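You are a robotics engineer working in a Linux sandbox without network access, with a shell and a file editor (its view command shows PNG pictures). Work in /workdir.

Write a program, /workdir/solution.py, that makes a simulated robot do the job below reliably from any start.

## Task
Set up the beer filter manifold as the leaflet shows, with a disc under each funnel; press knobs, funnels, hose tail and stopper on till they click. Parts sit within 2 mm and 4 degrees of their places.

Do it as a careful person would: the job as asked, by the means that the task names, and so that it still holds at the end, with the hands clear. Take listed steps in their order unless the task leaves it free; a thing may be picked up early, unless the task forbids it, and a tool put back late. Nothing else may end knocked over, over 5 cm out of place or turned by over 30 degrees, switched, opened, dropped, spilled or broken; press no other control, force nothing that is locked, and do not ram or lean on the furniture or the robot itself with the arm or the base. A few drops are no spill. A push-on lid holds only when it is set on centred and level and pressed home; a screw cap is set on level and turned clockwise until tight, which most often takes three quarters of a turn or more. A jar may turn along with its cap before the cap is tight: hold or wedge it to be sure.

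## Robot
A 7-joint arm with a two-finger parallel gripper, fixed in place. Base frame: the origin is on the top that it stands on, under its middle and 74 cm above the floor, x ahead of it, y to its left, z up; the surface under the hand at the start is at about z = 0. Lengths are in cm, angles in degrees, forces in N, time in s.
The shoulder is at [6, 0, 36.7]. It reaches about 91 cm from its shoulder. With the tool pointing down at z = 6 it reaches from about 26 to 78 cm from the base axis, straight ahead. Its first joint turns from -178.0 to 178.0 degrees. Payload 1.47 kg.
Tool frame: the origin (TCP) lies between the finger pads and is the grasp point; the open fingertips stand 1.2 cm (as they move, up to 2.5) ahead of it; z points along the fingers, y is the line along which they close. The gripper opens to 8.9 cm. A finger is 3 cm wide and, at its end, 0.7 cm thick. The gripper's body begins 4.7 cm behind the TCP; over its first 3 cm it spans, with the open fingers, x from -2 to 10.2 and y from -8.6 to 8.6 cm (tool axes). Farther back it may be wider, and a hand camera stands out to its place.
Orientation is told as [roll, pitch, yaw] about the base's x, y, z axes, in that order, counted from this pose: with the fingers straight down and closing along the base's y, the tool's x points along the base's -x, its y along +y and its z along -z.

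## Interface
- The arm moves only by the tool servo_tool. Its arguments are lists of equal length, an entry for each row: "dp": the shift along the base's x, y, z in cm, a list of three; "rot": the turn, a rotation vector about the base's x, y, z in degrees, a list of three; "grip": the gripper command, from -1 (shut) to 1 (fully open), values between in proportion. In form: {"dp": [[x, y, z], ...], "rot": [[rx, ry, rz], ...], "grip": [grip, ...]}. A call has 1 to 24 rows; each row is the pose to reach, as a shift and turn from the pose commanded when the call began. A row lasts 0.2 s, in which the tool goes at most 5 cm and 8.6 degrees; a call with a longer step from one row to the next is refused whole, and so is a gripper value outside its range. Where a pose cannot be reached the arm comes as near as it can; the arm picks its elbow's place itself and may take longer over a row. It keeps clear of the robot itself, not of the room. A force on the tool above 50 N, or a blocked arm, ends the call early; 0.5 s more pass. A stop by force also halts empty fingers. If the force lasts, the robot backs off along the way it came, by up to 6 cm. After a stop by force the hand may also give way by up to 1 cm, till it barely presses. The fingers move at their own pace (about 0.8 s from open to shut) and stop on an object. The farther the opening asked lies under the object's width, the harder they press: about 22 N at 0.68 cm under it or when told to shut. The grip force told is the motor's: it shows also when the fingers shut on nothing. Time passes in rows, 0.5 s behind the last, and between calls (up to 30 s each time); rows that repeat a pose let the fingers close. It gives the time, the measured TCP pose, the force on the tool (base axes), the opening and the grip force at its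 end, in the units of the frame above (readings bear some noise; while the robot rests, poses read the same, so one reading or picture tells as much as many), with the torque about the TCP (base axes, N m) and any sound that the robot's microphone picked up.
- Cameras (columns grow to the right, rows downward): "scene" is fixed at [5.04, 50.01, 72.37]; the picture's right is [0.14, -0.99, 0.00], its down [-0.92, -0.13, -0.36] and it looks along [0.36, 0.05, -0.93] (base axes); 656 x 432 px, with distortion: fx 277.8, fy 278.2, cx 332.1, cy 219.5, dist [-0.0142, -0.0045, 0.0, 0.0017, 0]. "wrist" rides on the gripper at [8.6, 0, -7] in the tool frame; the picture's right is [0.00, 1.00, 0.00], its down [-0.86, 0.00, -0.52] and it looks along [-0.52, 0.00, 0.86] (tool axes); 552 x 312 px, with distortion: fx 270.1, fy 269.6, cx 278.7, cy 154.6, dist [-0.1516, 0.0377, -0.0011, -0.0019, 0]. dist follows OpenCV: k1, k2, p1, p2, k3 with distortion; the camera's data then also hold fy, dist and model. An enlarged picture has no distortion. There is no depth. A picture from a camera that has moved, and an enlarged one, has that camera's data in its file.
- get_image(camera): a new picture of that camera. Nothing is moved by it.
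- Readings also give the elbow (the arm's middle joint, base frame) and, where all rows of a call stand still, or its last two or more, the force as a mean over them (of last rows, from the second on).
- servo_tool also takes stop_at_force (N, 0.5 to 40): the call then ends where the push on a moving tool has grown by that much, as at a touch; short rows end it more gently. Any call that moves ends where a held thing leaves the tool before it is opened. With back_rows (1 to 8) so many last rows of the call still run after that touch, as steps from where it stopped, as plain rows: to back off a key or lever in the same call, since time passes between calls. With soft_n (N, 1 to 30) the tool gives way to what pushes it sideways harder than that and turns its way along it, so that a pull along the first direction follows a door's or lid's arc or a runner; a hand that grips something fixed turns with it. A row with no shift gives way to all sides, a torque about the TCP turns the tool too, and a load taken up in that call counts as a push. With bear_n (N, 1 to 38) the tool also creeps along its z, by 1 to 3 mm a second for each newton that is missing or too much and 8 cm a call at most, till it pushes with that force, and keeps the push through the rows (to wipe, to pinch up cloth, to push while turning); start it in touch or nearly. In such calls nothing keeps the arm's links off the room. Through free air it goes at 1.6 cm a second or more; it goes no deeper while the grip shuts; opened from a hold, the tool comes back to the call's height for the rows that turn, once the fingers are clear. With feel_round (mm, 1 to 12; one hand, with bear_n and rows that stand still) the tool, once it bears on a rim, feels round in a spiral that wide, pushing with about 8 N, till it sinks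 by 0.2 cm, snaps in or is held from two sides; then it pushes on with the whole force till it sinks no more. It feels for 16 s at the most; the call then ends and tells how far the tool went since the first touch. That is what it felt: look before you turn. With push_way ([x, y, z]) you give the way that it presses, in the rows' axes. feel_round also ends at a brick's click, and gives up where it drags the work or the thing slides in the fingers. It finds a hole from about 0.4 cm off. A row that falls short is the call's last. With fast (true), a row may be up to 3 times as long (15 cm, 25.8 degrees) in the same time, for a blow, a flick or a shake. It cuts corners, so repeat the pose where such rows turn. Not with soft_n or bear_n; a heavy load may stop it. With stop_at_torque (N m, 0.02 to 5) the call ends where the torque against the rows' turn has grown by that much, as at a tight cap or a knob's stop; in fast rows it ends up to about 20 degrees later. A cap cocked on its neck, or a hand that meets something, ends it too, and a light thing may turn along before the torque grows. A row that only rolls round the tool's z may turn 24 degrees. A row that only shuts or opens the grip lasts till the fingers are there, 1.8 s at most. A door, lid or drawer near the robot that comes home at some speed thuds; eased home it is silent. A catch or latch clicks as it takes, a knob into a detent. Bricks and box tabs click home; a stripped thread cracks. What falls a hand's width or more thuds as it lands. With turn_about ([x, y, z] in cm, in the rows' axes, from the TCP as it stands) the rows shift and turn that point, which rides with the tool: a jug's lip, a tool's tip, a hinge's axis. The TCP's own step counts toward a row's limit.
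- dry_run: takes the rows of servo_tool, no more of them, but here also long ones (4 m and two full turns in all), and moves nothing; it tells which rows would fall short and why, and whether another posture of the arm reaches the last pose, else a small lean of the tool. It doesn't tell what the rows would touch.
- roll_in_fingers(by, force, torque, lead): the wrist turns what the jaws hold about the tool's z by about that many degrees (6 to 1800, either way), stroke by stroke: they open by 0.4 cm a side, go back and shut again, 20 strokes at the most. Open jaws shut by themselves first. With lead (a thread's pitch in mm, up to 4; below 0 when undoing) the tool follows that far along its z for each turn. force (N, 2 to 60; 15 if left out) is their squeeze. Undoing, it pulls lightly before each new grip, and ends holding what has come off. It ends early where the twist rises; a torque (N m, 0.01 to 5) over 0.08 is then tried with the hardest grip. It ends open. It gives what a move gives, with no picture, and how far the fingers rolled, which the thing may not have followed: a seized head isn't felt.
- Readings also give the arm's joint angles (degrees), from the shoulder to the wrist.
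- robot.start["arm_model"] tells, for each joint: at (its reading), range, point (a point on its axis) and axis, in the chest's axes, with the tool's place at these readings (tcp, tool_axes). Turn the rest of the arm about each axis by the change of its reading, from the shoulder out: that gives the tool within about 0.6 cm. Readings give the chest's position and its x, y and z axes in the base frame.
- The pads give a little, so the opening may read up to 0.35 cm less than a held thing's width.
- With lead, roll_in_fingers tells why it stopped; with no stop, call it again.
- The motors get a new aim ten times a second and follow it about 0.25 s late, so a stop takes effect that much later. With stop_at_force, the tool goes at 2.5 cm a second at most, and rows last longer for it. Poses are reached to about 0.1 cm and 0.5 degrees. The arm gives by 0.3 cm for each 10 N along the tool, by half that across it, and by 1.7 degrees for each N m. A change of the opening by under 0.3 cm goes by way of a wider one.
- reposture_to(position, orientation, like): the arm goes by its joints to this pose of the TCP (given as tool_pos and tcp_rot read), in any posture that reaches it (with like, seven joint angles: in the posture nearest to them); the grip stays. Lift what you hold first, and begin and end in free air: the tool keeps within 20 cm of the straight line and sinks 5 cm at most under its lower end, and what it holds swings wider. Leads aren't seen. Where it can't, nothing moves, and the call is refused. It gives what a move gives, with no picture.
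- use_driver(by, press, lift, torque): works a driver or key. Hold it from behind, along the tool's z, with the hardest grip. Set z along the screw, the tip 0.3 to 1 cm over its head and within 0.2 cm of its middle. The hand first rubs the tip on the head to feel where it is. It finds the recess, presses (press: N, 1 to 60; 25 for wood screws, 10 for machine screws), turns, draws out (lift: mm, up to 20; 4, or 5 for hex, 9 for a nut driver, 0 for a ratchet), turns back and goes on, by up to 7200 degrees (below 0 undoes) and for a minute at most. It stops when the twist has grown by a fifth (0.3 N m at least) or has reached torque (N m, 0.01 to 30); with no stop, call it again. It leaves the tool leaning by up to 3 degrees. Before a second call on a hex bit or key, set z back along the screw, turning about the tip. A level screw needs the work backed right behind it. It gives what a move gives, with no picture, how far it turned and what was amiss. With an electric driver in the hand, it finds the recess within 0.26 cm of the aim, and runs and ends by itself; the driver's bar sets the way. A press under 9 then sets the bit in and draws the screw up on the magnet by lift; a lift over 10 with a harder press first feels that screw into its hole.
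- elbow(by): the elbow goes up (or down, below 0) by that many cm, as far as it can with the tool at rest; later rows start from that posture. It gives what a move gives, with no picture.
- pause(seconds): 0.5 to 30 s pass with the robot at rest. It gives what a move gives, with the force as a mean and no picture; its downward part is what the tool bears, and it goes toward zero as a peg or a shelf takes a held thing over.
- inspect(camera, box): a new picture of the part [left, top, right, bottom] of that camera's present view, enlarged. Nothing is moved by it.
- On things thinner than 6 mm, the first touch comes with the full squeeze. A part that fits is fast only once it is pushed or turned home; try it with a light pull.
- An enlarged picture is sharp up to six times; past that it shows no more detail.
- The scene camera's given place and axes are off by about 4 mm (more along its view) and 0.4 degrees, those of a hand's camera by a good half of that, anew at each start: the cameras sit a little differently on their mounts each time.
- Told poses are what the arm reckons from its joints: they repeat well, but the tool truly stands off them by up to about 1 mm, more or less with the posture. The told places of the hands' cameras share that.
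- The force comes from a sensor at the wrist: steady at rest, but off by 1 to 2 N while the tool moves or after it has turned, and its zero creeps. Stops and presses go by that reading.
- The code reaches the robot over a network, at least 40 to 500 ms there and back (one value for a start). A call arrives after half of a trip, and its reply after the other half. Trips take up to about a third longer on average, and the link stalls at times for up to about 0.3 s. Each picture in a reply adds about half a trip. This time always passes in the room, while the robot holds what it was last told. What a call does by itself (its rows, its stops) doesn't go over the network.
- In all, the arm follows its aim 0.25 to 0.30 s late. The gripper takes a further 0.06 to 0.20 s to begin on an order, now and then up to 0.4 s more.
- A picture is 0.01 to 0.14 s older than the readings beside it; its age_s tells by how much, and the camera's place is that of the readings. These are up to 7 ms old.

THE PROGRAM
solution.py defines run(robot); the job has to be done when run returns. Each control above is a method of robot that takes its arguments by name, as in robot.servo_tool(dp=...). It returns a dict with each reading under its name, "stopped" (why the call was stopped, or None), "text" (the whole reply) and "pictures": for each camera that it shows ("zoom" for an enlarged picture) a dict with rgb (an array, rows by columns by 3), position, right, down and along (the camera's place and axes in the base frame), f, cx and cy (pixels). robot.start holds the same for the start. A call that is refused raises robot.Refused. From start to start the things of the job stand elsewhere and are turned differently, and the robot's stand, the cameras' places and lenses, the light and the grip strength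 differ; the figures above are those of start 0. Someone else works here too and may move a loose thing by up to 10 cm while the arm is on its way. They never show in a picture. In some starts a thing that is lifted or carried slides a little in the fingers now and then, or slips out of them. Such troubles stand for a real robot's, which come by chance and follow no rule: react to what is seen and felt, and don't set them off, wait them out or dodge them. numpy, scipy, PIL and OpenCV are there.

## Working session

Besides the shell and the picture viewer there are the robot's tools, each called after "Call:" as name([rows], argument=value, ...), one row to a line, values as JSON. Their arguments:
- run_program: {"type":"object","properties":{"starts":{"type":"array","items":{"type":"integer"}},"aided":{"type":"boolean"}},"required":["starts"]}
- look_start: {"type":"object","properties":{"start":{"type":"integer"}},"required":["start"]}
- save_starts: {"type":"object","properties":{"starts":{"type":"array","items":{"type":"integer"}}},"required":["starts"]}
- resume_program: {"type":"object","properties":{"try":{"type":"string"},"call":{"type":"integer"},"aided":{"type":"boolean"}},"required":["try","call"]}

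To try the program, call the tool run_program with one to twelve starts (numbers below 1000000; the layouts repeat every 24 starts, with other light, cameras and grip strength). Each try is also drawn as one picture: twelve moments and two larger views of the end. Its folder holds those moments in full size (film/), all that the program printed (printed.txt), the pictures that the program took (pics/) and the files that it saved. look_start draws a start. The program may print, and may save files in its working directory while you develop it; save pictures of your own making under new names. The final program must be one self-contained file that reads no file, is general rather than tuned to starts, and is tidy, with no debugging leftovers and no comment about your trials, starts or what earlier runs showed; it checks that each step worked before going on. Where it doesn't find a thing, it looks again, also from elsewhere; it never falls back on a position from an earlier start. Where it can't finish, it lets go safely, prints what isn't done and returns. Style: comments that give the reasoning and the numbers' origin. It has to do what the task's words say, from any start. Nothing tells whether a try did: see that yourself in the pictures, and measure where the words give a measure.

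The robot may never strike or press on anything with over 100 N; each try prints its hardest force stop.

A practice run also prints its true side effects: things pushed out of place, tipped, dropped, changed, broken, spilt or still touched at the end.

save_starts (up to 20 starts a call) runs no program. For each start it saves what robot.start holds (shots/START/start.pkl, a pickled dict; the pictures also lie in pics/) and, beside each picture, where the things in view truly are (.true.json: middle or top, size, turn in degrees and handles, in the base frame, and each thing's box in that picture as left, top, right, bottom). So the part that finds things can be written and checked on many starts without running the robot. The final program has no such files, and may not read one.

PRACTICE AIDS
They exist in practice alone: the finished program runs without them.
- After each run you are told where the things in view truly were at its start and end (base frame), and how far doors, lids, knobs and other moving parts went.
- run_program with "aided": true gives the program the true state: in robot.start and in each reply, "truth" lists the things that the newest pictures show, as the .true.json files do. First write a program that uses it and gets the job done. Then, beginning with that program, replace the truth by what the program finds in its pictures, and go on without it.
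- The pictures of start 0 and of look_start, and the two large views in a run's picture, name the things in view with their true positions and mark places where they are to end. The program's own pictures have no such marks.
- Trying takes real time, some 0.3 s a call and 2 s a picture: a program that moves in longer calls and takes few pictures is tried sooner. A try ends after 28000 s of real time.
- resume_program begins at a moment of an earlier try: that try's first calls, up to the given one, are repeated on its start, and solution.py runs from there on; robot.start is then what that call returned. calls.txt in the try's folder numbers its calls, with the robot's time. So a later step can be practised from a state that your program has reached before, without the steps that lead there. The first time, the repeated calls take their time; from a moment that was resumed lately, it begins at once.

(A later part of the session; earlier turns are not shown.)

```bash
cd /workdir && cat src/c_parts.py src/e_arm.py
```

```text
class Block:
    """An obstacle: a box, or a cylinder round its own z, and the margin that its doubtful place asks for."""

    def __init__(self, pose, half, margin, is_round=False):
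        self.pose, self.half, self.margin, self.is_round = pose, np.array(half, float), margin, is_round
        self.opaque = not is_round and self.half.max() > 12  # the big boxes, which hide things from the camera

    def distance(self, points):
        out = np.abs(self.pose.local(points))
        if self.is_round:
            out = np.stack([np.hypot(out[..., 0], out[..., 1]), out[..., 2]], -1) - self.half[1:]
        else:
            out = out - self.half
        return np.linalg.norm(np.maximum(out, 0), axis=-1) + np.minimum(out.max(-1), 0) - self.margin

    def hides(self, points, eye):
        """Which of the points (own frame) does the box hide from the eye?"""
        ways = eye - points + 1e-9
        low, high = (-self.half - points) / ways, (self.half - points) / ways
        return np.minimum(np.maximum(low, high).min(1), 1) > np.maximum(np.minimum(low, high).max(1), 0)


def box(pose, low, high, margin):
    low, high = np.array(low, float), np.array(high, float)
    return Block(pose @ Pose((low + high) / 2), (high - low) / 2, margin)


def drums(pose, sizes, margin):
    """Cylinders round the pose's z, each given by radius, lower end and upper end."""
    return [Block(pose @ Pose((0, 0, (low + high) / 2)), (r, r, (high - low) / 2), margin, True) for r, low, high in sizes]


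def placed(balls, poses):
    """The balls at each of the poses: an array of poses by balls by 4."""
    places, axes = np.array([p.place for p in poses]), np.array([p.axes for p in poses])
    centres = balls[:, :3] @ axes.transpose(0, 2, 1) + places[:, None]
    return np.concatenate([centres, np.broadcast_to(balls[:, 3:], centres.shape[:2] + (1,))], -1)


def clearances(balls, blocks):
    """The least gap between each set of balls and each block: an array of sets by blocks."""
    low, high = (balls[..., :3] - balls[..., 3:]).min((0, 1)), (balls[..., :3] + balls[..., 3:]).max((0, 1))
    gaps = np.full((len(balls), len(blocks)), 99.0)
    for i, block in enumerate(blocks):
        if np.linalg.norm(block.pose.place - np.clip(block.pose.place, low, high)) < np.linalg.norm(block.half) + 5:
            gaps[:, i] = (block.distance(balls[..., :3]) - balls[..., 3]).min(1)
    return gaps


class Kind:
    """A sort of part.

    bulk: cylinders that enclose it (radius, from, to). grips: the stretches that the pads can hold
    (width, from, to), the best first. tilts: the angles of its axis at which it can rest on a table.
    rises: the heights at which it may stand upright, on the table, in its rack or on its pedestal.
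    entry: how far it goes into or over its seat.
    """

    def __init__(self, name, colour, shape, bulk, grips, tilts, rises, entry, clicks):
        self.name, self.colour, self.shape, self.bulk, self.grips = name, colour, shape, bulk, grips
        self.tilts, self.rises, self.entry, self.clicks = tilts, rises, entry, clicks

    def resting(self, spot, tilt, heading=0.0):
        """Its pose on the table with its middle over the spot and its top leaning toward the heading."""
        axes = turn([0, 0, heading]) @ turn([0, tilt, 0])
        pose = Pose(np.array([spot[0], spot[1], 0.0]) - axes @ self.shape.middle * [1, 1, 0], axes)
        return pose.shifted(-UP * self.lowest(pose))

    def lowest(self, pose):
        r, z = self.shape.section.T
        return pose.place[2] + (z * pose.axis[2] - r * np.hypot(*pose.axis[:2])).min()

    def middle(self, pose):
        return pose.apply(self.shape.middle)

    def balls(self, least=0.0):
        """Balls (x, y, z, radius) that stand for it, or for what is wider than that radius, in clearance tests."""
        return np.array([[*level(a)[:2] * (r - 0.3), z, 0.3] for r, low, high in self.bulk if r > least
                         for z in np.linspace(low + 0.3, high - 0.3, int((high - low) / 2) + 2) for a in range(0, 360, 45)])


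# All sections are in cm, measured from close pictures of the parts from several sides.
KNOB = Kind("valve knob", "green", Shape([(0, 0), (1.2, 0), (1.21, 1.87), (1.08, 2), (0, 2)]),
            bulk=[(1.2, 0, 2)], grips=[(2.4, 0, 1.9)], tilts=(0, 90, 180), rises=(0,), entry=1.1, clicks=True)
TAIL = Kind("hose tail", "red",
            Shape([(0, 0), (0.5, 0), (0.59, 0.09), (0.59, 1.4), (1.04, 1.4), (1.04, 2.8), (0.56, 2.8), (0.46, 3.5),
                   (0.57, 3.5), (0.46, 4.2), (0.57, 4.2), (0.46, 4.9), (0, 4.9)], unseen=(1, 7, 9)),
            bulk=[(0.6, 0, 4.9), (1.05, 1.4, 2.8)], grips=[(2.1, 1.4, 2.8), (1.15, 2.9, 4.9), (1.2, 0, 1.3)],
            tilts=(0, 90), rises=(0, 1), entry=1.4, clicks=True)
STOPPER = Kind("stopper", "black",
               Shape([(0, 0), (0.5, 0), (0.59, 0.09), (0.59, 1.4), (1.03, 1.4), (1.03, 3.05), (0.9, 3.2), (0, 3.2)], unseen=(1,)),
               bulk=[(0.6, 0, 1.4), (1.05, 1.4, 3.2)], grips=[(2.1, 1.4, 3.1)], tilts=(0, 90, 180), rises=(0, 1),
               entry=1.4, clicks=True)
HEAD = Kind("filter head", "steel",
            Shape([(0, 0), (0.7, 0), (0.8, 0.1), (0.8, 2.6), (1.4, 2.6), (1.4, 3), (2.4, 4), (2.4, 5.2), (2.31, 5.3),
                   (2.16, 5.3), (2.05, 5.18), (2.05, 4.97), (0, 4.97)], unseen=(1,)),
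            bulk=[(0.8, 0, 2.6), (1.7, 2.6, 3.5), (2.4, 3.5, 5.3)], grips=[(4.8, 4, 5.25), (1.6, 0, 2.5)],
            tilts=(0, 70, 90, 180), rises=(0, 1), entry=2.6, clicks=False)
DISC = Kind("disc", "ivory", Shape([(0, 0), (1.99, 0), (1.99, 0.56), (0, 0.6)]),
            bulk=[(2, 0, 0.6)], grips=[(4.0, 0, 0.6)], tilts=(0,), rises=(1.8, 0), entry=0.3, clicks=False)
FUNNEL = Kind("funnel", "amber",
              Shape([(2.45, 0), (2.89, 0), (2.89, 1.4), (2.47, 1.4), (2.82, 6.8), (2.48, 6.8), (2.15, 1.4), (1.85, 1.4),
                     (1.85, 1), (2.45, 1)], unseen=(6, 7, 8, 9)),
              bulk=[(2.9, 0, 1.4), (2.8, 1.4, 6.8)], grips=[(5.6, 4.8, 6.8)], tilts=(0, 90, 180), rises=(0,), entry=0.8, clicks=True)
LID = Kind("lid", "blue",
           Shape([(0, 0), (2.29, 0), (2.4, 0.68), (2.9, 0.68), (2.9, 0.9), (2.8, 1), (0.8, 1), (0.8, 2.6), (0.6, 2.8), (0, 2.8)]),
           bulk=[(2.4, 0, 0.7), (2.9, 0.7, 1), (0.8, 1, 2.8)], grips=[(1.6, 1, 2.7), (5.8, 0.65, 1)], tilts=(0, 143, 180), rises=(0,),
           entry=0.7, clicks=False)
KINDS = (KNOB, TAIL, STOPPER, HEAD, DISC, FUNNEL, LID)  # the order of the leaflet's steps

# The manifold's own round fittings, with heights over the table.
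SOCKET = Shape([(0, 5.5), (1.4, 5.5), (1.4, 8.2), (1, 8.2), (0.84, 8), (0.84, 5.7), (0, 5.7)], unseen=(1, 5))
PORT = Shape([(0, 5.1), (1.15, 5.1), (1.15, 6.4), (0.78, 6.4), (0.63, 6.24), (0.63, 5.3), (0, 5.3)], unseen=(1, 5))
VALVE = Shape([(0, 2.1), (1.15, 2.1), (1.15, 4.7), (1.05, 4.8), (0.4, 4.8), (0.4, 5.78), (0.28, 5.9), (0, 5.9)])


class Station:
    """A fitting of the manifold, the parts that it takes (kind, height of the foot), and how many are on."""

    def __init__(self, name, fitting, x, y, takes):
        self.name, self.fitting, self.spot, self.takes, self.filled = name, fitting, np.array([x, y, 0.0]), takes, 0

    def wants(self):
        return self.takes[self.filled][0] if self.filled < len(self.takes) else None

    def seat(self, manifold, layer=None):
        return manifold @ Pose(self.spot + UP * self.takes[self.filled if layer is None else layer][1])

    def pieces(self, manifold):
        return [(self.fitting, manifold @ Pose(self.spot))] + [
            (kind.shape, self.seat(manifold, layer)) for layer, (kind, _) in enumerate(self.takes[:self.filled])]

    def blocks(self, manifold):
        blocks = drums(manifold @ Pose(self.spot), [(self.fitting.radius, 2, 4.8 if self.fitting is VALVE else self.fitting.height)], 0.05)
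        if self.fitting is VALVE:
            blocks += drums(manifold @ Pose(self.spot), [(0.4, 4.8, 5.9)], 0.05)
        for layer, (kind, _) in enumerate(self.takes[:self.filled]):
            blocks += drums(self.seat(manifold, layer), kind.bulk, 0.05)
        return blocks


def manifold_stations():
    """The manifold's frame lies on the table under its middle socket, with x toward the red port."""
    stack = [(HEAD, 5.6), (DISC, 10.58), (FUNNEL, 10.1), (LID, 16.22)]
    columns = (("left", -9.5), ("middle", 0.0), ("right", 9.5))
    return ([Station(f"{name} valve", VALVE, x, -5.2, [(KNOB, 4.8)]) for name, x in columns]
            + [Station("red port", PORT, 15.5, 0, [(TAIL, 5.0)]), Station("black port", PORT, -15.5, 0, [(STOPPER, 5.0)])]
            + [Station(f"{name} socket", SOCKET, x, 0, stack) for name, x in columns])


def manifold_frame_blocks(pose):
    """The pipe, the valves' arms and the two gabled end plates."""
    blocks = [Block(pose @ Pose((0, 0, 3.7), turn([0, 90, 0])), (1.5, 1.5, 18), 0.1, True)]
    blocks += [box(pose, (x - 0.7, -5, 2.8), (x + 0.7, 0, 4.4), 0.1) for x in (-9.5, 0, 9.5)]
    for x in (-18.1, 18.1):
        blocks += [box(pose, (x - 0.65, -y, 0), (x + 0.65, y, z), 0.1) for y, z in ((2.8, 6.3), (4.4, 5.2), (6.1, 3.6))]
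    return blocks


# The robot's mounting plate on its foot, and its column; then the post on the plate's back corner.
ROBOT_STAND = ([box(Pose(), (-14, -13, 6.3), (14.2, 21.5, 10.1), 0.4)] + drums(Pose(), [(15, 0, 2)], 0.3)
               + drums(Pose(SHOULDER), [(6.5, 10, 36)], 0.5))
POST = drums(Pose((-10, 17, 0)), [(2.5, 10, 150)], 0.5)

RACKS = ((10.8, 3.6), (5.6, 2.4))  # half the length, and the height, of the heads' rack and of the small one
LEAFLET_SLOPE = np.radians(59.5)


def leaflet_blocks(pose):
    """The leaflet (42 by 35 cm), its prop, and the wall that it stands against."""
    face = pose @ Pose(axes=turn([0, -np.degrees(LEAFLET_SLOPE), 0]))
    return [box(face, (0, -21.1, -2), (35.5, 21.1, 0), 0.8), box(pose, (9, -21.1, 0), (24, 21.1, 15), 0.8),
            box(pose, (3, -21.1, 0), (24, 21.1, 5), 0.8), box(Pose(pose.place), (20, -200, 0), (40, 200, 200), 1.0)]
class Setback(Exception):
    """A step did not work; the job may go on from a fresh look."""


class Refusal(Setback):
    """The robot would not make a move."""


class Dropped(Setback):
    """The held part has left the fingers."""


DOWN = np.diag([-1.0, 1.0, -1.0])  # the tool's axes at roll, pitch and yaw 0
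WIDEST = 8.88


def hand(place, heading, lean=0.0):
    """A tool pose with the camera toward the heading and the fingers leaning that way from straight down."""
    return Pose(place, turn([0, 0, heading - 180]) @ DOWN @ turn([0, lean, 0]))


def fingertip(gap):
    """How far the fingertips stand ahead of the TCP: they swing on links 5.5 cm long."""
    return np.sqrt(5.5 ** 2 - (gap / 2 - 0.85) ** 2) - 3.0


def touching(point, lean, gap):
    """A tool pose with the fingertips on the point: flat, or with their lower corner if they lean."""
    axes = hand(point, 0, lean).axes
    return Pose(point - axes @ [-1.4 * np.sign(lean), 0, fingertip(gap)], axes)


def hand_balls(gap):
    """Balls (x, y, z, radius) in the tool frame that enclose the hand at this opening."""
    tip, y = fingertip(gap), gap / 2
    finger = ([(x, y + 0.35, tip - 0.33, 0.35) for x in (-1.3, -0.65, 0, 0.65, 1.3)]
              + [(x, y + 0.7, tip - back, 0.7) for x in (-1, 0, 1) for back in (1.35, 2.4, 3.5)]
              + [(0, y + out, tip - back, 1.6) for out, back in ((1.5, 4.9), (2.6, 6.0), (3.7, 7.2), (3.2, 8.6))])
    half = finger + [(0, 1, -6.9, 2.3), (0, 3.2, -7, 2.4), (0, 2.5, -10, 3.5), (0, 2, -14, 4.1)]
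    middle = ([(9.3, 0, -8.2, 2.6), (6, 0, -11, 1.6), (-4, 0, -9.2, 2.4), (-4, 0, -11.5, 2.4)]  # the camera, and the box on the back
              + [(0, 0, z, 5.2) for z in (-18, -22, -26)])
    return np.array(half + [(x, -side, z, r) for x, side, z, r in half] + middle)


def finger_screens(tool, gap):
    """The fingers as things that hide parts of a picture."""
    tip = fingertip(gap)
    fingers = [box(tool, (-1.7, low, tip - 7), (1.7, low + 1.8, tip + 0.1), 0) for low in (gap / 2 - 0.05, -gap / 2 - 1.75)]
    links = [box(tool, (-1.7, low, tip - 9), (1.7, low + 5, tip - 3.9), 0) for low in (gap / 2, -gap / 2 - 5)]
    return [(block, block.pose) for block in fingers + links]


class Kinematics:
    """The arm's joints as robot.start tells them."""

    def __init__(self, start):
        model, chest = start["arm_model"], np.array(start["chest position"])
        self.at, self.axes, self.points = np.array(model["at"]), unit(model["axis"]), np.array(model["point"]) + chest
        self.tool = Pose(np.array(model["tcp"]) + chest, Rotation.from_matrix(np.array(model["tool_axes"]).T).as_matrix())
        # A few degrees are kept from each stop; below 30 the elbow is all but straight.
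        self.limits = np.array(model["range"]) + [5.0, -5.0]
        self.limits[3] = 30, self.limits[3, 1] + 2

    def forward(self, joints):
        """For rows of joint angles: the tool's places and axes, and the joints' points and axes."""
        axes, shift, points, ways = np.tile(np.eye(3), (len(joints), 1, 1)), np.zeros((len(joints), 3)), [], []
        for j, (way, point) in enumerate(zip(self.axes, self.points)):
            points.append(axes @ point + shift)
            ways.append(axes @ way)
            axes = axes @ turn(np.outer(joints[:, j] - self.at[j], way))
            shift = points[-1] - axes @ point
        return axes @ self.tool.place + shift, axes @ self.tool.axes, np.stack(points, 1), np.stack(ways, 1)

    def poses(self, joints):
        return [Pose(*both) for both in zip(*self.forward(joints)[:2])]

    def solve(self, poses, seeds=None):
        """Joint angles for each pose, with the elbow up or else near the seeds, and whether they reach it."""
        places, axes = np.array([p.place for p in poses]), np.array([p.axes for p in poses])
        if seeds is None:
            wrists = places - 24 * axes[:, :, 2] - SHOULDER
            base = bearing(wrists.T)
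            heading = np.array([bearing(turn(swing(a[:, 2], -UP)) @ a[:, 0]) for a in axes])
            seeds = np.outer(np.ones(len(poses)), [0, 10, 0, 120, 0, 50, 0])
            seeds[:, 0], seeds[:, 6] = base, wrap(base - heading)
        joints = np.array(np.broadcast_to(seeds, (len(poses), 7)), float)
        rest = joints.copy()
        for step in range(45):
            now, now_axes, points, ways = self.forward(joints)
            # A radian of turn counts like 20 cm, about the hand's length.
            error = np.c_[places - now, 20 * np.radians(turn_vector(axes @ now_axes.transpose(0, 2, 1)))]
            rates = np.concatenate([np.cross(ways, now[:, None] - points), 20 * ways], 2)
            inverse = rates @ np.linalg.inv(rates.transpose(0, 2, 1) @ rates + (9 if step < 15 else 0.5) * np.eye(6))
            wish = np.clip(joints, *(self.limits + [6, -6]).T) - joints
            wish[:, 2] += 0.5 * (rest - joints)[:, 2]
            wish = np.radians(wish) * (step < 35)
            change = wish + np.einsum("nji,ni->nj", inverse, error - np.einsum("nji,nj->ni", rates, wish))
            change = np.degrees(change) / np.maximum(np.abs(change).max(1, keepdims=True) / 0.3, 1)
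            joints = np.clip(joints + change, *self.limits.T)
        return joints, np.linalg.norm(error, axis=1) < 0.1

    def link_balls(self, joints):
        """Balls along the forearm, from the elbow to the wrist."""
        points = self.forward(joints)[2]
        centres = np.stack([points[:, 3] + (points[:, 5] - points[:, 3]) * t for t in np.linspace(0, 1, 6)], 1)
        return np.concatenate([centres, np.full(centres.shape[:2] + (1,), 7.5)], 2)


def between(a, b, step):
    """Poses from a to b, both included, at most that many cm and 6 degrees apart."""
    shift, spin = b.place - a.place, turn_vector(b.axes @ a.axes.T)
    count = int(max(np.linalg.norm(shift) / step, np.linalg.norm(spin) / 6)) + 1
    return [Pose(a.place + shift * t, turn(spin * t) @ a.axes) for t in np.linspace(0, 1, count + 1)]


class Arm:
    """The robot's controls, with the pose last commanded, the latest readings and the sounds heard."""

    def __init__(self, robot):
        self.robot, self.kinematics, self.rig, self.sounds = robot, Kinematics(robot.start), Rig(), []
        self.grip, self.load, self.is_still = 1.0, None, True
        self.note(robot.start)
        self.aim, self.lens = self.tool, robot.start["pictures"]["wrist"]
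        self.mount = self.tool.inverse() @ Pose(self.lens["position"], np.array([self.lens[k] for k in ("right", "down", "along")]).T)

    def note(self, reading):
        if "tool_pos" in reading:
            self.tool = Pose(reading["tool_pos"], Rotation.from_euler("xyz", reading["tcp_rot"], degrees=True).as_matrix() @ DOWN)
            self.joints, self.force = np.array(reading["joint angles"]), np.array(reading["contact_force"])
            self.gap = reading["finger_gap"]
        self.sounds += re.findall(r"snap|pop", " ".join(re.findall(r"heard:.*", reading["text"])))
        return reading

    def run(self, control, aim, **arguments):
        """Make a call that should end with the tool commanded to the aim; True if it ran to its end."""
        try:
            stopped = self.note(getattr(self.robot, control)(**arguments))["stopped"]
        except self.robot.Refused as refusal:
            raise Refusal(f"a move was refused: {refusal}") from refusal
        self.is_still = control != "reposture_to"  # the arm is still settling when that call returns
        if stopped and "on the row's line" in stopped:
            way = aim.place - self.aim.place
            share = np.clip((self.tool.place - self.aim.place) @ way / max(way @ way, 1e-9), 0, 1)
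            self.aim = self.aim.turned(share * turn_vector(aim.axes @ self.aim.axes.T), self.aim.place).shifted(share * way)
        else:
            self.aim = self.tool if stopped or "bear_n" in arguments else aim
        if self.load and self.gap < 0.7:  # no part is that thin
            self.load = None
            raise Dropped("it slipped out of the fingers")
        return not stopped

    def rows(self, poses, **options):
        for first in range(0, len(poses), 24):
            batch = poses[first:first + 24]
            if not self.run("servo_tool", batch[-1], **self.offsets(batch), **options):
                return False
        return True

    def offsets(self, poses):
        return dict(dp=[(p.place - self.aim.place).tolist() for p in poses], grip=[self.grip] * len(poses),
                    rot=[turn_vector(p.axes @ self.aim.axes.T).tolist() for p in poses])

    def line(self, goal, step=2.0, **options):
        """Go straight to the goal, by that many cm a row; True if nothing stopped the tool."""
        return self.rows(between(self.aim, goal, step)[1:], **options)

    def shift(self, by, step=2.0, **options):
        return self.line(self.aim.shifted(by), step, **options)

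    def trim(self, goal, within=0.04):
        """Work off what the motors leave between the told pose and a goal close by."""
        for _ in range(3):
            miss, twist = goal.place - self.tool.place, turn_vector(goal.axes @ self.tool.axes.T)
            if np.linalg.norm(miss) < within and np.linalg.norm(twist) < 0.5:
                break
            self.line(self.aim.turned(twist, self.aim.place).shifted(miss), 0.5)

    def can_reach(self, goal):
        poses = between(self.aim, goal, 4)[1:]
        return "fall short" not in self.note(self.robot.dry_run(**self.offsets(poses)))["text"]

    def feel_round(self, force):
        """Bear down with that force and feel, in a spiral 4 mm wide, for the way in."""
        self.rows([self.aim] * 3, bear_n=force, feel_round=4, push_way=[0, 0, -1])

    def lowest(self):
        """The height of the hand's lowest point."""
        balls = placed(hand_balls(self.gap), [self.tool])[0]
        return (balls[:, 2] - balls[:, 3]).min()

    def has_clicked(self):
        """Was the last sound that of a part going home, and not that of one coming off?"""
        return self.sounds[-1:] == ["snap"]

    def open_to(self, gap):
        self.grip = float(np.clip(2 * gap / WIDEST - 1, -1, 1))
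        self.rows([self.aim])

    def by_joints(self, joints, pose):
        turned = Rotation.from_matrix(pose.axes @ DOWN).as_euler("xyz", degrees=True)
        return self.run("reposture_to", pose, position=pose.place.tolist(), orientation=turned.tolist(), like=joints.tolist())

    def held(self):
        """The pose of the part in the fingers."""
        return self.tool @ self.load.tool.inverse()

    def camera(self, tool=None):
        return (tool or self.tool) @ self.mount @ self.rig.error

    def enlarged(self, corners):
        if not self.is_still:
            self.run("pause", self.aim, seconds=0.5)
        picture = self.note(self.robot.inspect(camera="wrist", box=[int(c) for c in corners]))["pictures"]["zoom"]
        # Taking the camera's pose from the tool's keeps pictures and moves in one frame.
        return View(picture, self.tool @ self.mount, self.rig, finger_screens(self.tool, self.gap))

    def close_view(self, points, room):
        """An enlarged picture of the points, with that much room (cm) round each."""
        lens, size = self.lens, np.array(self.lens["rgb"].shape[1::-1])
        around = (np.reshape(points, (-1, 1, 3)) + room * np.vstack([np.eye(3), -np.eye(3)])).reshape(-1, 3)
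        seen = self.camera().local(around)
        seen = np.c_[np.clip(seen[:, :2] / np.maximum(seen[:, 2:], 1), -1.3, 1.3), np.ones(len(seen))]
        matrix = np.array([[lens["f"], 0, lens["cx"]], [0, lens["fy"], lens["cy"]], [0, 0, 1]])
        pixels = cv2.projectPoints(seen, np.zeros(3), np.zeros(3), matrix, np.array(lens["dist"], float))[0][:, 0]
        # The picture keeps the camera's proportions, and is sharp up to six times.
        half = size / 2 * np.clip((np.ptp(pixels, axis=0) / size).max(), 1 / 5, 1)
        middle = np.clip((pixels.min(0) + pixels.max(0)) / 2, half, size - half)
        return self.enlarged([*(middle - half), *(middle + half)])
```

```bash
cd /workdir && cat src/d_see.py
```

```text
# Scores of true matches run from 0.55 to 0.95; look-alikes stay below 0.5.
SURE, LIKELY = 0.55, 0.38
FIXED = 1e-4  # the spread of a shift or turn that a fit is to leave alone


class Thing:
    """A loose part as last seen, and how well the pictures bore it out (0 to 1)."""

    def __init__(self, kind, pose, score):
        self.kind, self.pose, self.score = kind, pose, score
        self.middle, self.tilt = kind.middle(pose), angle(pose.axis, UP)

    def is_like(self, other, within, degrees=20):
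        return np.linalg.norm(self.middle - other.middle) < within and angle(self.pose.axis, other.pose.axis) < degrees

    def blocks(self, margin=0.3):
        return drums(self.pose, self.kind.bulk, margin)

    def stand(self):
        """The pedestal that a raised disc must be on."""
        return drums(self.pose, [(1.6, -self.pose.place[2], 0)], 0.1) if self.kind is DISC and self.pose.place[2] > 1 else []


def fit(views, pieces, pose, shifts, turns, reach, about=(0, 0, 0), screens=(), axes=np.eye(3)):
    """Move a rigid group of pieces from the pose till its outline lies on the views' edges.

    Shifts (cm) and turns (degrees) are how far it may be off along and round the axes;
    reach (cm) is how far edges are looked for. Returns the pose and the outline's agreement.
    """
    so_far, scale = np.zeros(6), max(view.scale(pose.apply(about)) for view in views)
    for pixels in (np.clip(reach * scale, 4, 40), np.clip(reach * scale / 3, 4, 12), 4):
        centre, group = pose.apply(about), [(shape, pose @ own) for shape, own in pieces]
        outlines = [Outline(view, group, screens) for view in views]
        searches = [EdgeSearch(outline, np.round(pixels)) for outline in outlines if len(outline.points)]
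        if not searches:
            return pose, 0.0
        rates = np.vstack([search.motion(centre, axes) for search in searches])
        change = settle(searches, rates, [*shifts, *turns], np.geomspace(pixels / 2, 1, 4), so_far)
        pose, so_far = pose.turned(axes @ change[3:], centre).shifted(axes @ change[:3]), so_far + change
    return pose, match(views, [(shape, pose @ own) for shape, own in pieces], screens)


def match(views, pieces, screens=()):
    """How well the views' edges follow the pieces' outline: near 1 for a perfect match, near 0 by chance."""
    outlines = [Outline(view, pieces, screens) for view in views]
    return sum(outline.support() for outline in outlines) / max(sum(outline.weights.sum() for outline in outlines), 10)


def colour_match(view, kind, pose):
    """1 if the part's colour fills its outline and ends there, down to 0 if it does neither."""
    view, circle = view.reduced(pose.place, 10), np.array([level(a) for a in range(0, 360, 15)])
    rings = np.array([view.pixels(pose.apply(r * circle + z * UP)) for r, z in kind.shape.section]).round().astype(np.int32)
    inside = np.zeros(view.valid.shape, np.uint8)
    for pair in zip(rings, rings[1:]):
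        cv2.fillConvexPoly(inside, cv2.convexHull(np.vstack(pair)), 1)
    outside = cv2.distanceTransform(1 - inside, cv2.DIST_L2, 3) / view.scale(pose.place)
    share, spill = (view.tint(kind.colour)[mask].sum() / max((view.valid[mask] > 0).sum(), 1)
                    for mask in (inside > 0, (outside > 0.3) & (outside < 0.9)))
    # Shadows and highlights, and the funnel's bore and collar, take up to two thirds of the outline.
    return min(1.0, share / 0.33) * (1.0 if kind.colour in ("steel", "black") else max(1 - 2 * spill, 0))


def scan(view, kind, pose, reach, screens=(), plane=np.eye(3)[:2]):
    """Slide the part in a plane, within reach of the pose, to where its outline agrees best."""
    outline = Outline(view, [(kind.shape, pose)], screens, spacing=3.0)
    if len(outline.points) < 20:
        return Thing(kind, pose, 0.0)
    total, middle = np.cumsum(outline.weights), kind.middle(pose)
    keep = np.searchsorted(total, np.linspace(0, total[-1], 70, endpoint=False))
    steps = np.arange(-reach, reach + 0.01, min(0.22, 2.2 / view.scale(middle)))
    shifts = np.dstack(np.meshgrid(steps, steps)).reshape(-1, 2) @ plane
    moves = (view.pixels(middle + shifts) - view.pixels(middle)).astype(np.float32)
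    field = sample(view.field, outline.pixels[keep].astype(np.float32) + moves[:, None])
    scores = field.reshape(len(shifts), -1) @ outline.doubled[keep].ravel() / len(keep)
    return Thing(kind, pose.shifted(shifts[scores.argmax()]), scores.max())


def guesses_near(view, kind, spot, toppled, screens=()):
    """How the part might rest within 2.8 cm of the spot: upright, or else in any other way."""
    view = view.reduced(spot, 10)
    if toppled:
        return [scan(view, kind, kind.resting(spot, tilt, heading), 2.8, screens)
                for tilt in kind.tilts[1:] for heading in range(0, 360, 360 if tilt == 180 else 15)]
    # One picture can't tell a part on the table from one that stands a little higher on the same line of sight.
    guess = scan(view, kind, kind.resting(spot, 0).shifted(UP * kind.rises[0]), 2.8, screens)
    sight = guess.middle - view.camera.place
    return [Thing(kind, guess.pose.shifted(sight * (rise - kind.rises[0]) / sight[2]), guess.score) for rise in kind.rises]


def refine(views, guess, reach=0.4, screens=()):
    """The guess, fitted to those of the views that show it and scored by outline and colour."""
    kind = guess.kind
    views = [view for view in views if view.sees(guess.middle[None], screens)[0]]
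    if not views:
        return Thing(kind, guess.pose, 0.0)
    lean = 1.0 if guess.tilt < 4 or guess.tilt > 176 else 12.0
    pose, score = fit(views, [(kind.shape, Pose())], guess.pose, [0.7] * 3, [lean] * 3, reach, kind.shape.middle, screens)
    return Thing(kind, pose, score * np.mean([colour_match(view, kind, pose) for view in views]))


def grounded(thing, eye, within):
    """The part set straight and moved along the line of sight to a height at which it can rest, if one is that near."""
    kind, pose, sight = thing.kind, thing.pose, thing.middle - eye
    if thing.tilt < 3.5:
        pose = Pose(thing.middle - kind.shape.middle)
    drop = min((rise - kind.lowest(pose) for rise in (kind.rises if thing.tilt < 3.5 else [0])), key=abs)
    return Thing(kind, pose.shifted(sight * drop / min(sight[2], -1)) if abs(drop) < within else pose, thing.score)


def best_of(views, guesses, tries, screens=()):
    """The most promising guesses that differ from each other, refined; best first."""
    chosen = []
    for guess in sorted(guesses, key=lambda g: -g.score):
        if guess.score > 0.2 and len(chosen) < tries and not any(guess.is_like(other, 0.6, 10) for other in chosen):
            chosen.append(guess)
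    return sorted((refine(views, guess, screens=screens) for guess in chosen), key=lambda thing: -thing.score)


def balance(rig, views):
    """Take the camera's colour cast from the ring round the robot, which is mostly bare grey table."""
    ring = np.array([SHOULDER + r * level(a) for r in range(22, 50, 2) for a in range(-90, 91, 2)])
    colours = np.vstack([sample(view.rgb, view.pixels(ring[view.shows(ring)])) for view in views])
    rig.cast = np.median(colours / colours.mean(1, keepdims=True), 0).astype(np.float32)


def calibrate(rig, views, pieces, pose):
    """Fit the camera's mounting and the manifold together, to views of it from several sides."""
    so_far = np.zeros(9)
    for reach in (16, 12, 8, 5, 4):
        outlines = [Outline(view, [(shape, pose @ own) for shape, own in pieces]) for view in views]
        searches = [(outline.view.camera, EdgeSearch(outline, reach)) for outline in outlines if len(outline.points)]
        rates = np.vstack([np.c_[-search.motion(camera.place, camera.axes), search.motion(pose.place)[:, [0, 1, 5]]]
                           for camera, search in searches])
        change = settle([search for _, search in searches], rates, [0.3] * 6 + [1, 1, 2], np.geomspace(reach / 2, 1, 4), so_far)
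        rig.error, so_far = rig.error @ Pose(change[:3], turn(change[3:6])), so_far + change
        pose = pose.turned(UP * change[8], pose.place).shifted([*change[6:8], 0])
    return pose


class Chart:
    """Pictures laid out as a map of the table, for things at a given height."""

    CELL = 0.4
    GRID = np.dstack(np.meshgrid(np.arange(-24, 90, CELL), np.arange(-90, 90, CELL), [0.0], indexing="ij"))

    def __init__(self, views):
        self.views = views

    def layer(self, image_of, z):
        total, count = np.zeros((2, *self.GRID.shape[:2]), np.float32)
        for view in self.views:
            pixels = view.pixels(self.GRID + UP * z)
            shown = sample(view.valid, pixels) > 200
            total += sample(image_of(view), pixels) * shown
            count += shown
        return total / np.maximum(count, 0.5)

    def colour(self, name, z, blur=0.4):
        return cv2.GaussianBlur(self.layer(lambda view: view.tint(name), z), (0, 0), blur / self.CELL)

    def best_pose(self, marks, headings):
        """The level pose that best lays marks (a layer, points, a weight) on their layers, and its score."""
        rows, columns = self.GRID.shape[:2]
        marks = [(np.pad(layer * weight / len(points), 200), points) for layer, points, weight in marks]
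        best = (-9.0, None)
        for heading in headings:
            axes, total = turn([0, 0, heading]), np.zeros((rows, columns), np.float32)
            for layer, points in marks:
                for i, j in np.round(np.array(points) @ axes[:2, :2].T / self.CELL).astype(int) + 200:
                    total += layer[i:i + rows, j:j + columns]
            if total.max() > best[0]:
                best = total.max(), Pose(self.GRID.reshape(-1, 3)[total.argmax()], axes)
        return best[1], best[0]

    def covered(self, blocks, z, room=0.0):
        mask = np.zeros(self.GRID.shape[:2], bool)
        for block in blocks:
            span = np.linalg.norm(block.half) + block.margin + room
            part = tuple(slice(*np.maximum((block.pose.place[i] + [-span, span] - self.GRID[0, 0, i]) / self.CELL, 0).astype(int))
                         for i in (0, 1))
            mask[part] |= block.distance(self.GRID[part] + UP * z) < room
        return mask


def grid(xs, ys):
    return list(itertools.product(xs, ys))


def find_table(chart):
    """A box round the table's top, which measures 85 by 130 cm and lies square to the robot, from its long edges."""
    grey, x, y = np.log(chart.layer(lambda view: view.rgb[..., 1], 0) + 10), 42.5, 65
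    ends, sides = (cv2.dilate(np.minimum(np.abs(cv2.blur(np.gradient(grey, axis=axis), size)), 0.1), np.ones((3, 3), np.uint8))
                   for axis, size in ((0, (15, 1)), (1, (1, 15))))
    marks = [(ends, grid([-x, x], np.linspace(-y, y, 30)), 1.0), (sides, grid(np.linspace(-x, x, 20), [-y, y]), 1.0)]
    return box(chart.best_pose(marks, [0])[0], (-x, -y, -30), (x, y, 30), 0)


def find_leaflet(chart):
    """The leaflet's frame: on the table at the middle of its lower edge, with x toward its back."""
    marks = [(chart.colour("cream", 0, 0.8), grid([-1], range(-18, 19, 6)), -1.0)]
    for up in (1, 12, 24):
        layer, x = chart.colour("cream", up * np.sin(LEAFLET_SLOPE), 0.8), up * np.cos(LEAFLET_SLOPE)
        marks += [(layer, grid([x], np.linspace(-20.2, 20.2, 7)), 1.0), (layer, grid([x], [-22, 22]), -0.3)]
    pose, score = chart.best_pose(marks, np.arange(-45, 45, 1.5))
    return pose if score > 1.2 else None


def find_manifold(chart):
    """A first guess from its two blue end plates and its red port."""
    blue = chart.colour("blue", 4.5)
    marks = [(blue, grid([-18.1, 18.1], range(-4, 5, 2)), 1.0), (blue, grid([-20.5, 20.5], [-3, 0, 3]), -0.5),
             (chart.colour("red", 6.2, 0.6), [(15.5, 0)], 0.7)]
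    return chart.best_pose(marks, np.arange(0, 360, 2.0))[0]


def find_racks(chart, known):
    """Blocks for the two white racks, as far as they show."""
    blocks = []
    for half, top in RACKS:
        layer, along = chart.colour("pale", top) * ~chart.covered(known + blocks, top - 1), np.linspace(0.6 - half, half - 0.6, 8)
        marks = [(layer, grid(along, [-1.4, 1.4]), 1.0), (layer, grid(along[::2], [-2.6, 2.6]), -0.5),
                 (layer, grid([-half - 0.7, half + 0.7], [-1, 1]), -0.3)]
        pose, score = chart.best_pose(marks, np.arange(0, 180, 2.0))
        if score > 0.35:
            blocks += [box(pose, (-half, -1.95, 0), (half, 1.95, top), 0.25), box(pose, (-half, -3.2, 0), (half, 3.2, 0.5), 0.1)]
    return blocks


def curved_edges(view):
    """The density of edges, less those that run in one direction, over about a head's width."""
    blur, strength = 1.5 * view.f / view.camera.place[2], np.linalg.norm(view.field, axis=2)
    clear = strength > 0.6
    return cv2.GaussianBlur(strength * clear, (0, 0), blur) - np.linalg.norm(cv2.GaussianBlur(view.field * clear[..., None], (0, 0), blur), axis=2)


def find_parts(chart, kind, count, table, known, near=None, doubted=()):
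    """Up to that many parts of the kind that are clear of the known blocks, anywhere on the table or near a point.

    Doubted things are those that a closer look did not bear out; their like ranks lower.
    """
    z = kind.shape.middle[2] + np.mean(kind.rises) / 2
    if kind is HEAD:
        # Steel is as grey as the table, so only its curved edges give it away.
        signs = chart.layer(curved_edges, z + 1) > 0.1
    else:
        signs = chart.colour(kind.colour, z) > 0.4
    signs &= chart.covered([table], 0, -2) & ~chart.covered(known, min(z, 2.0), 0.8 if kind is HEAD else 0)
    if near is not None:
        signs &= np.linalg.norm(chart.GRID[..., :2] - near[:2], axis=2) < 16
    screens = [(block, block.pose) for block in known if block.opaque]
    found, things = [], []
    for toppled in (False, True):
        guesses, taken = [], known + [block for thing in found if thing.score > SURE for block in thing.blocks(0)]
        for spot in np.unique(np.round(chart.GRID[signs & ~chart.covered(taken[len(known):], z, 2)] / 4), axis=0) * 4:
            views = [view for view in chart.views if view.sees((spot + UP * z)[None], screens)[0]]
            for view in sorted(views, key=lambda view: -view.margin(spot + UP * z))[:2 - toppled]:
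                guesses += guesses_near(view, kind, spot, toppled, screens)
        guesses = [guess for guess in guesses if guess.score > 0.2 and is_free(guess, taken)]
        for thing in best_of(chart.views, guesses, (10 + 4 * count) * (1 + toppled), screens):
            # The table's own edge, and the floor beyond it, lend their lines to anything near them.
            doubts = sum(thing.is_like(other, 1.2) for other in doubted) + (table.distance(thing.middle) > -7)
            things.append(Thing(kind, thing.pose, thing.score * 0.75 ** doubts))
        found = []
        for thing in sorted(things, key=lambda thing: -thing.score):
            if thing.score > LIKELY and len(found) < count and is_free(thing, known + [b for f in found for b in f.blocks(0)]):
                found.append(thing)
        if len(found) == count and found[-1].score > SURE and near is None:
            break
    return found


def is_free(thing, blocks):
    """Does the part rest on or near the table, without its body cutting deeply into any of the blocks?"""
    # A stem may stand in a rack's hole, but not in another part.
    body, whole = (clearances(placed(thing.kind.balls(least), [thing.pose]), blocks)[0] for least in (1.0, 0.0))
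    gaps = np.where([block.is_round for block in blocks], whole, body) + [block.margin for block in blocks]
    top = thing.pose.apply(UP * thing.kind.grips[0][2])
    return (-1 < thing.kind.lowest(thing.pose) and (gaps > -0.6).all()
            and all(block.distance(top) > -block.margin for block in blocks)
            and all(apart(block.pose.place, thing.middle) > 1.5 for block in blocks if block.is_round))
```

```bash
cd /workdir && cat src/f_plan.py
```

```text
TABLE = box(Pose(), (-200, -200, -10), (200, 200, 0), 0)
CLUTTER = box(Pose(), (-200, -200, -10), (200, 200, 5), 0)  # ways keep above this, in case a part has been moved
ROOM = 1.3  # how much wider than a part the fingers open for it
LEANS = [0] + [sign * lean for lean in (6, 13, 25, 40, 55, 70, 90, 115, 135) for sign in (1, -1)]
JOINT_STEPS = np.array([2, 2, 2, 2, 4, 4, 6.0])  # degrees by which each joint moves the hand some 2 cm
LOOK_BACK = 10.0  # from this far behind a grasp, the part shows in the middle of the picture
HOVER = 3.0  # a carried part arrives this high over its seat's rim, as it may have slid down in the fingers


class Grasp:
    """A way to hold a part: the tool's pose in the part's frame, the width between the pads, and its worth."""

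    def __init__(self, kind, tool, width, worth=0.0):
        self.kind, self.tool, self.width, self.worth = kind, tool, width, worth

    def balls(self):
        """The held part, in the tool's frame."""
        return placed(self.kind.balls(), [self.tool.inverse()])[0]


def working_hand(width):
    """The hand both shut on that width and opened for it."""
    return np.vstack([hand_balls(width), hand_balls(width + ROOM)])


def spun(pose, degrees):
    """The same place and axis, turned about that axis by so much from where its y is level."""
    return Pose(pose.place, turn(UP * bearing(pose.axis)) @ turn([0, angle(pose.axis, UP), 0]) @ turn(UP * degrees))


def room(tools, balls, blocks):
    """The least gap that the balls keep from the blocks, at each of the tool's poses."""
    return clearances(placed(balls, tools), blocks).min(1)


def grasps(kind, lean, ends):
    """The grasps with the fingers at this lean to the part's axis that fit at both ends of a trip.

    An end is the part's pose there, the blocks that are there whichever way the hand is turned, and the gap to keep.
    """
    axes, depths = hand((0, 0, 0), 0, lean).axes, np.arange(-0.5, 1.6, 0.05)
    for (rank, (width, low, high)), x in itertools.product(enumerate(kind.grips), (0, -0.6, 0.6, -1.1, 1.1, -1.3, 1.3) if lean else [0]):
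        # The middle of the gripped stretch comes at x on the pad (3 cm wide), and at some depth from the tip.
        along = np.linspace(low - high, high - low, 21) / 2
        cover = np.minimum(1.5 - np.abs(x + along * axes[2, 0]), depths[:, None] - along * axes[2, 2])
        firmness = np.clip(cover / 0.5, 0, 1).mean(1) * (high - low)
        tools = [Pose(UP * (low + high) / 2 - axes @ [x, 0, fingertip(width) - depth], axes) for depth in depths]
        spare = room(tools, hand_balls(width + 0.8), drums(Pose(), kind.bulk, 0.1))
        for pose, blocks, gap in ends:
            sides = [room([frame @ tool for tool in tools], working_hand(width), blocks) for frame in (spun(pose, 0), spun(pose, 180))]
            spare = np.minimum(spare, np.maximum(*sides) - gap)
        # Pad that is left beyond the stretch keeps hold of a part that slides.
        reserve = depths + (high - low) / 2 * abs(axes[2, 2])
        worth = np.sqrt(firmness) + 0.3 * np.minimum(spare, 0.3) + 0.2 * np.minimum(reserve, 1.6)
        worth[(spare < 0) | (firmness < min(0.25, (high - low) ** 2 / 6))] = -np.inf
        # A part that is held askew or at the pad's edge turns more easily when it is pressed.
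        doubt = 1.2 * rank + 0.2 * abs(x) + (0.25 + 0.007 * abs(lean) if lean else 0)
        if np.isfinite(worth.max()):
            yield Grasp(kind, tools[worth.argmax()], width, worth.max() - doubt)


def backed(tool, distance):
    """The tool drawn back from a grasp, between its own way and straight up, with the part between the fingers' planes."""
    return tool.shifted(distance * unit(UP - tool.axes[:, 1] * tool.axes[2, 1] - tool.axis))


def is_near(a, b):
    return np.linalg.norm(a.place - b.place) < 2 and np.trace(a.axes.T @ b.axes) > 2.8  # turned by under 26 degrees


class Stance:
    """A pose to work at, the pose and joints with which the arm arrives for it, the room round the hand, and its worth."""

    def __init__(self, tool, arrival, joints, gap, worth):
        self.tool, self.arrival, self.joints, self.gap, self.worth = tool, arrival, joints, gap, worth


class Trip:
    """How a part gets to a goal: the grasp, and the stances in which it is taken and left."""

    def __init__(self, thing, goal, grasp, pick, place):
        self.thing, self.goal, self.grasp, self.pick, self.place = thing, goal, grasp, pick, place
        self.worth, self.station = grasp.worth + pick.worth + place.worth, None


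class Planner:
    """Chooses poses and ways that the arm reaches and that keep clear of the blocks."""

    def __init__(self, arm):
        self.arm, self.kinematics, self.failed = arm, arm.kinematics, []

    def forearm_room(self, joints, blocks):
        return clearances(self.kinematics.link_balls(joints), [block for block in blocks if block not in ROBOT_STAND] + [TABLE]).min(1)

    def best(self, ways, balls, blocks, least, merits=0.0):
        """Of the ways (each a list of tool poses, from the work to where the arm arrives), the best stance, if any."""
        if not ways:
            return None
        gaps = room([pose for way in ways for pose in way], balls, blocks).reshape(len(ways), -1).min(1)
        worth = 0.5 * np.minimum(gaps, 1) + 0.08 * np.minimum(gaps, 4) + merits
        worth -= [sum(is_near(way[0], tool) or is_near(way[-1], tool) for tool in self.failed) for way in ways]
        chosen = np.flatnonzero(gaps > least)
        if not len(chosen):
            return None
        joints, reached = self.kinematics.solve([ways[i][-1] for i in chosen])
        deepest, also = self.kinematics.solve([ways[i][0] for i in chosen], joints)
        low, high = self.kinematics.limits.T
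        play = np.minimum(np.minimum(joints, deepest) - low, high - np.maximum(joints, deepest)).min(1)
        worth = worth[chosen] + 0.02 * np.minimum(play, 15) - np.abs(joints - self.arm.joints).sum(1) / 2500 - np.abs(joints[:, 2]) / 300
        worth[~reached | ~also | (self.forearm_room(deepest, blocks) < 0.5) | (np.abs(deepest - joints).max(1) > 40)] = -np.inf
        i = worth.argmax()
        way = ways[chosen[i]]
        return Stance(way[0], way[-1], joints[i], gaps[chosen[i]], worth[i]) if np.isfinite(worth[i]) else None

    def stance(self, pose, grasp, blocks, taking):
        """The best turn of the hand round the part's axis, to take the part from that pose or to bring it there."""
        tools, balls = [spun(pose, a) @ grasp.tool for a in range(0, 360, 10)], working_hand(grasp.width)
        tools = [tool for tool, gap in zip(tools, room(tools, balls, [TABLE]))
                 if gap > 0.1 and tool.axis[2] < 0.05 and abs(tool.axes[2, 1]) < 0.36]
        ways = [[tool.shifted(UP * up) for up in (0, 1.5, 3.5, 6)] + [backed(tool, far) for far in (2, 4.5, 7)]
                + [backed(tool, LOOK_BACK) if taking else tool.shifted(UP * (grasp.kind.entry + HOVER))] for tool in tools]
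        merits = np.array([-0.5 * (angle(tool.axis, -UP) / 60) ** 1.5 - 1.5 * abs(tool.axes[2, 1]) for tool in tools])
        return self.best(ways, balls, blocks, 0.0, merits)

    def trip(self, thing, goal, seat_blocks, blocks):
        """The best trip that brings the part to the goal, or None."""
        # A disc on the table is so thin that the fingertips have to come closer to it.
        ends, best = [(thing.pose, [TABLE], 0.12 if thing.kind is DISC else 0.2), (goal, seat_blocks + [TABLE], 0.1)], None
        if apart(thing.middle, goal.place) < 3:
            ends.append((thing.pose, seat_blocks + [TABLE], 0.02))
        for lean in LEANS:
            for grasp in grasps(thing.kind, lean, ends):
                # No two stances are worth more than 2 together.
                pick = (best is None or grasp.worth + 2 > best.worth) and self.stance(thing.pose, grasp, blocks + seat_blocks, True)
                place = pick and self.stance(goal, grasp, blocks, False)
                if place and (best is None or grasp.worth + pick.worth + place.worth > best.worth):
                    best = Trip(thing, goal, grasp, pick, place)
            if best and lean <= 0 and angle(thing.pose.axis, goal.axis) < 5 and min(best.pick.gap, best.place.gap) > 0.3:
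                break
        return best

    def viewpoint(self, point, distance, heading, blocks, lean=15):
        """A stance from which the point shows above the fingers, as near that heading and lean as may be."""
        ways, merits, lines = [], [], []
        for swerve, slant, far in itertools.product(range(-180, 180, 20), {lean, 5, 30}, (distance, distance + 8)):
            tool = hand((0, 0, 0), heading + swerve, slant)
            camera = self.arm.camera(tool)
            sight = far * camera.axes @ unit([0, -0.2, 1])
            ways.append([tool.shifted(point - sight - camera.place)])
            merits.append(-abs(swerve) / 100 - abs(slant - lean) / 50 - (far - distance) / 20)
            lines.append(np.c_[point - np.outer(np.linspace(0.3, 1, 15), sight), np.ones(15)])
        hidden = clearances(np.array(lines), blocks).min(1) < 0
        return self.best(ways, self.swept(), blocks + [TABLE], 2.0, np.array(merits) - 3 * hidden)

    def swept(self):
        balls = hand_balls(max(self.arm.gap, 0))
        return np.vstack([balls, self.arm.load.balls()]) if self.arm.load else balls

    def room_along(self, corners, blocks):
        """The room to spare on a way that runs straight, in joint angles, from corner to corner."""
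        joints = np.vstack([np.linspace(a, b, int((np.abs(b - a) / JOINT_STEPS).max()) + 2) for a, b in zip(corners, corners[1:])])
        poses = self.kinematics.poses(joints)
        gaps, forearm = room(poses, self.swept(), blocks + [CLUTTER]), self.forearm_room(joints, blocks)
        places = np.array([pose.place for pose in poses])
        # Close to either end there is only as much room as the end itself has.
        wanted = np.min([np.full(len(gaps), 3.0)] + [
            gaps[end] - 0.3 + 0.25 * np.linalg.norm(places - places[end], axis=1) for end in (0, -1)], axis=0)
        return min((gaps - wanted).min(), (forearm - min(1, forearm[0], forearm[-1]) + 0.3).min())

    def way(self, goal, joints, blocks):
        """Joint angles of the corners of the lowest clear way from here to the goal."""
        start, best = self.arm.joints, (-np.inf, None)
        for height in (0, 13, 18, 24, 31, 38, 45):
            for inward in (False, True):
                ends = [Pose([*end.place[:2], max(end.place[2], height)], end.axes) for end in (self.arm.tool, goal)]
                if inward:
                    radii = [apart(end.place, SHOULDER) for end in ends]
                    ends = [end.shifted(level(bearing(end.place - SHOULDER)) * (np.clip(r, 36, 46) - r)) for end, r in zip(ends, radii)]
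                tops, reached = self.kinematics.solve(ends, np.array([start, joints]))
                corners = [start, *[top for top, end in zip(tops, (start, joints)) if np.abs(top - end).max() > 2], joints]
                spare = self.room_along(corners, blocks) if reached.all() else -np.inf
                if spare >= 0:
                    return corners
                best = max(best, (spare, corners), key=lambda pair: pair[0])
        if best[0] < -1.5:
            raise Setback("there is no clear way")
        return best[1]

    def travel(self, goal, joints, blocks):
        corners = self.way(goal, joints, blocks)
        # In short pieces, so that the arm's own way between them keeps to the one that was checked.
        steps = np.vstack([np.linspace(a, b, int((np.abs(b - a) / JOINT_STEPS).max() / 22) + 2)[1:] for a, b in zip(corners, corners[1:])])
        for step, pose in zip(steps, self.kinematics.poses(steps)[:-1] + [goal]):
            try:
                arrived = self.arm.by_joints(step, pose)
            except Refusal:
                # It found no way past itself. On the same way in rows, it picks its elbow's place anew.
                arrived = self.arm.rows(self.kinematics.poses(np.linspace(self.arm.joints, step, 72))[1:-1] + [pose])
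            if not arrived:
                self.failed.append(goal)
                raise Setback("the arm was stopped on its way")
```

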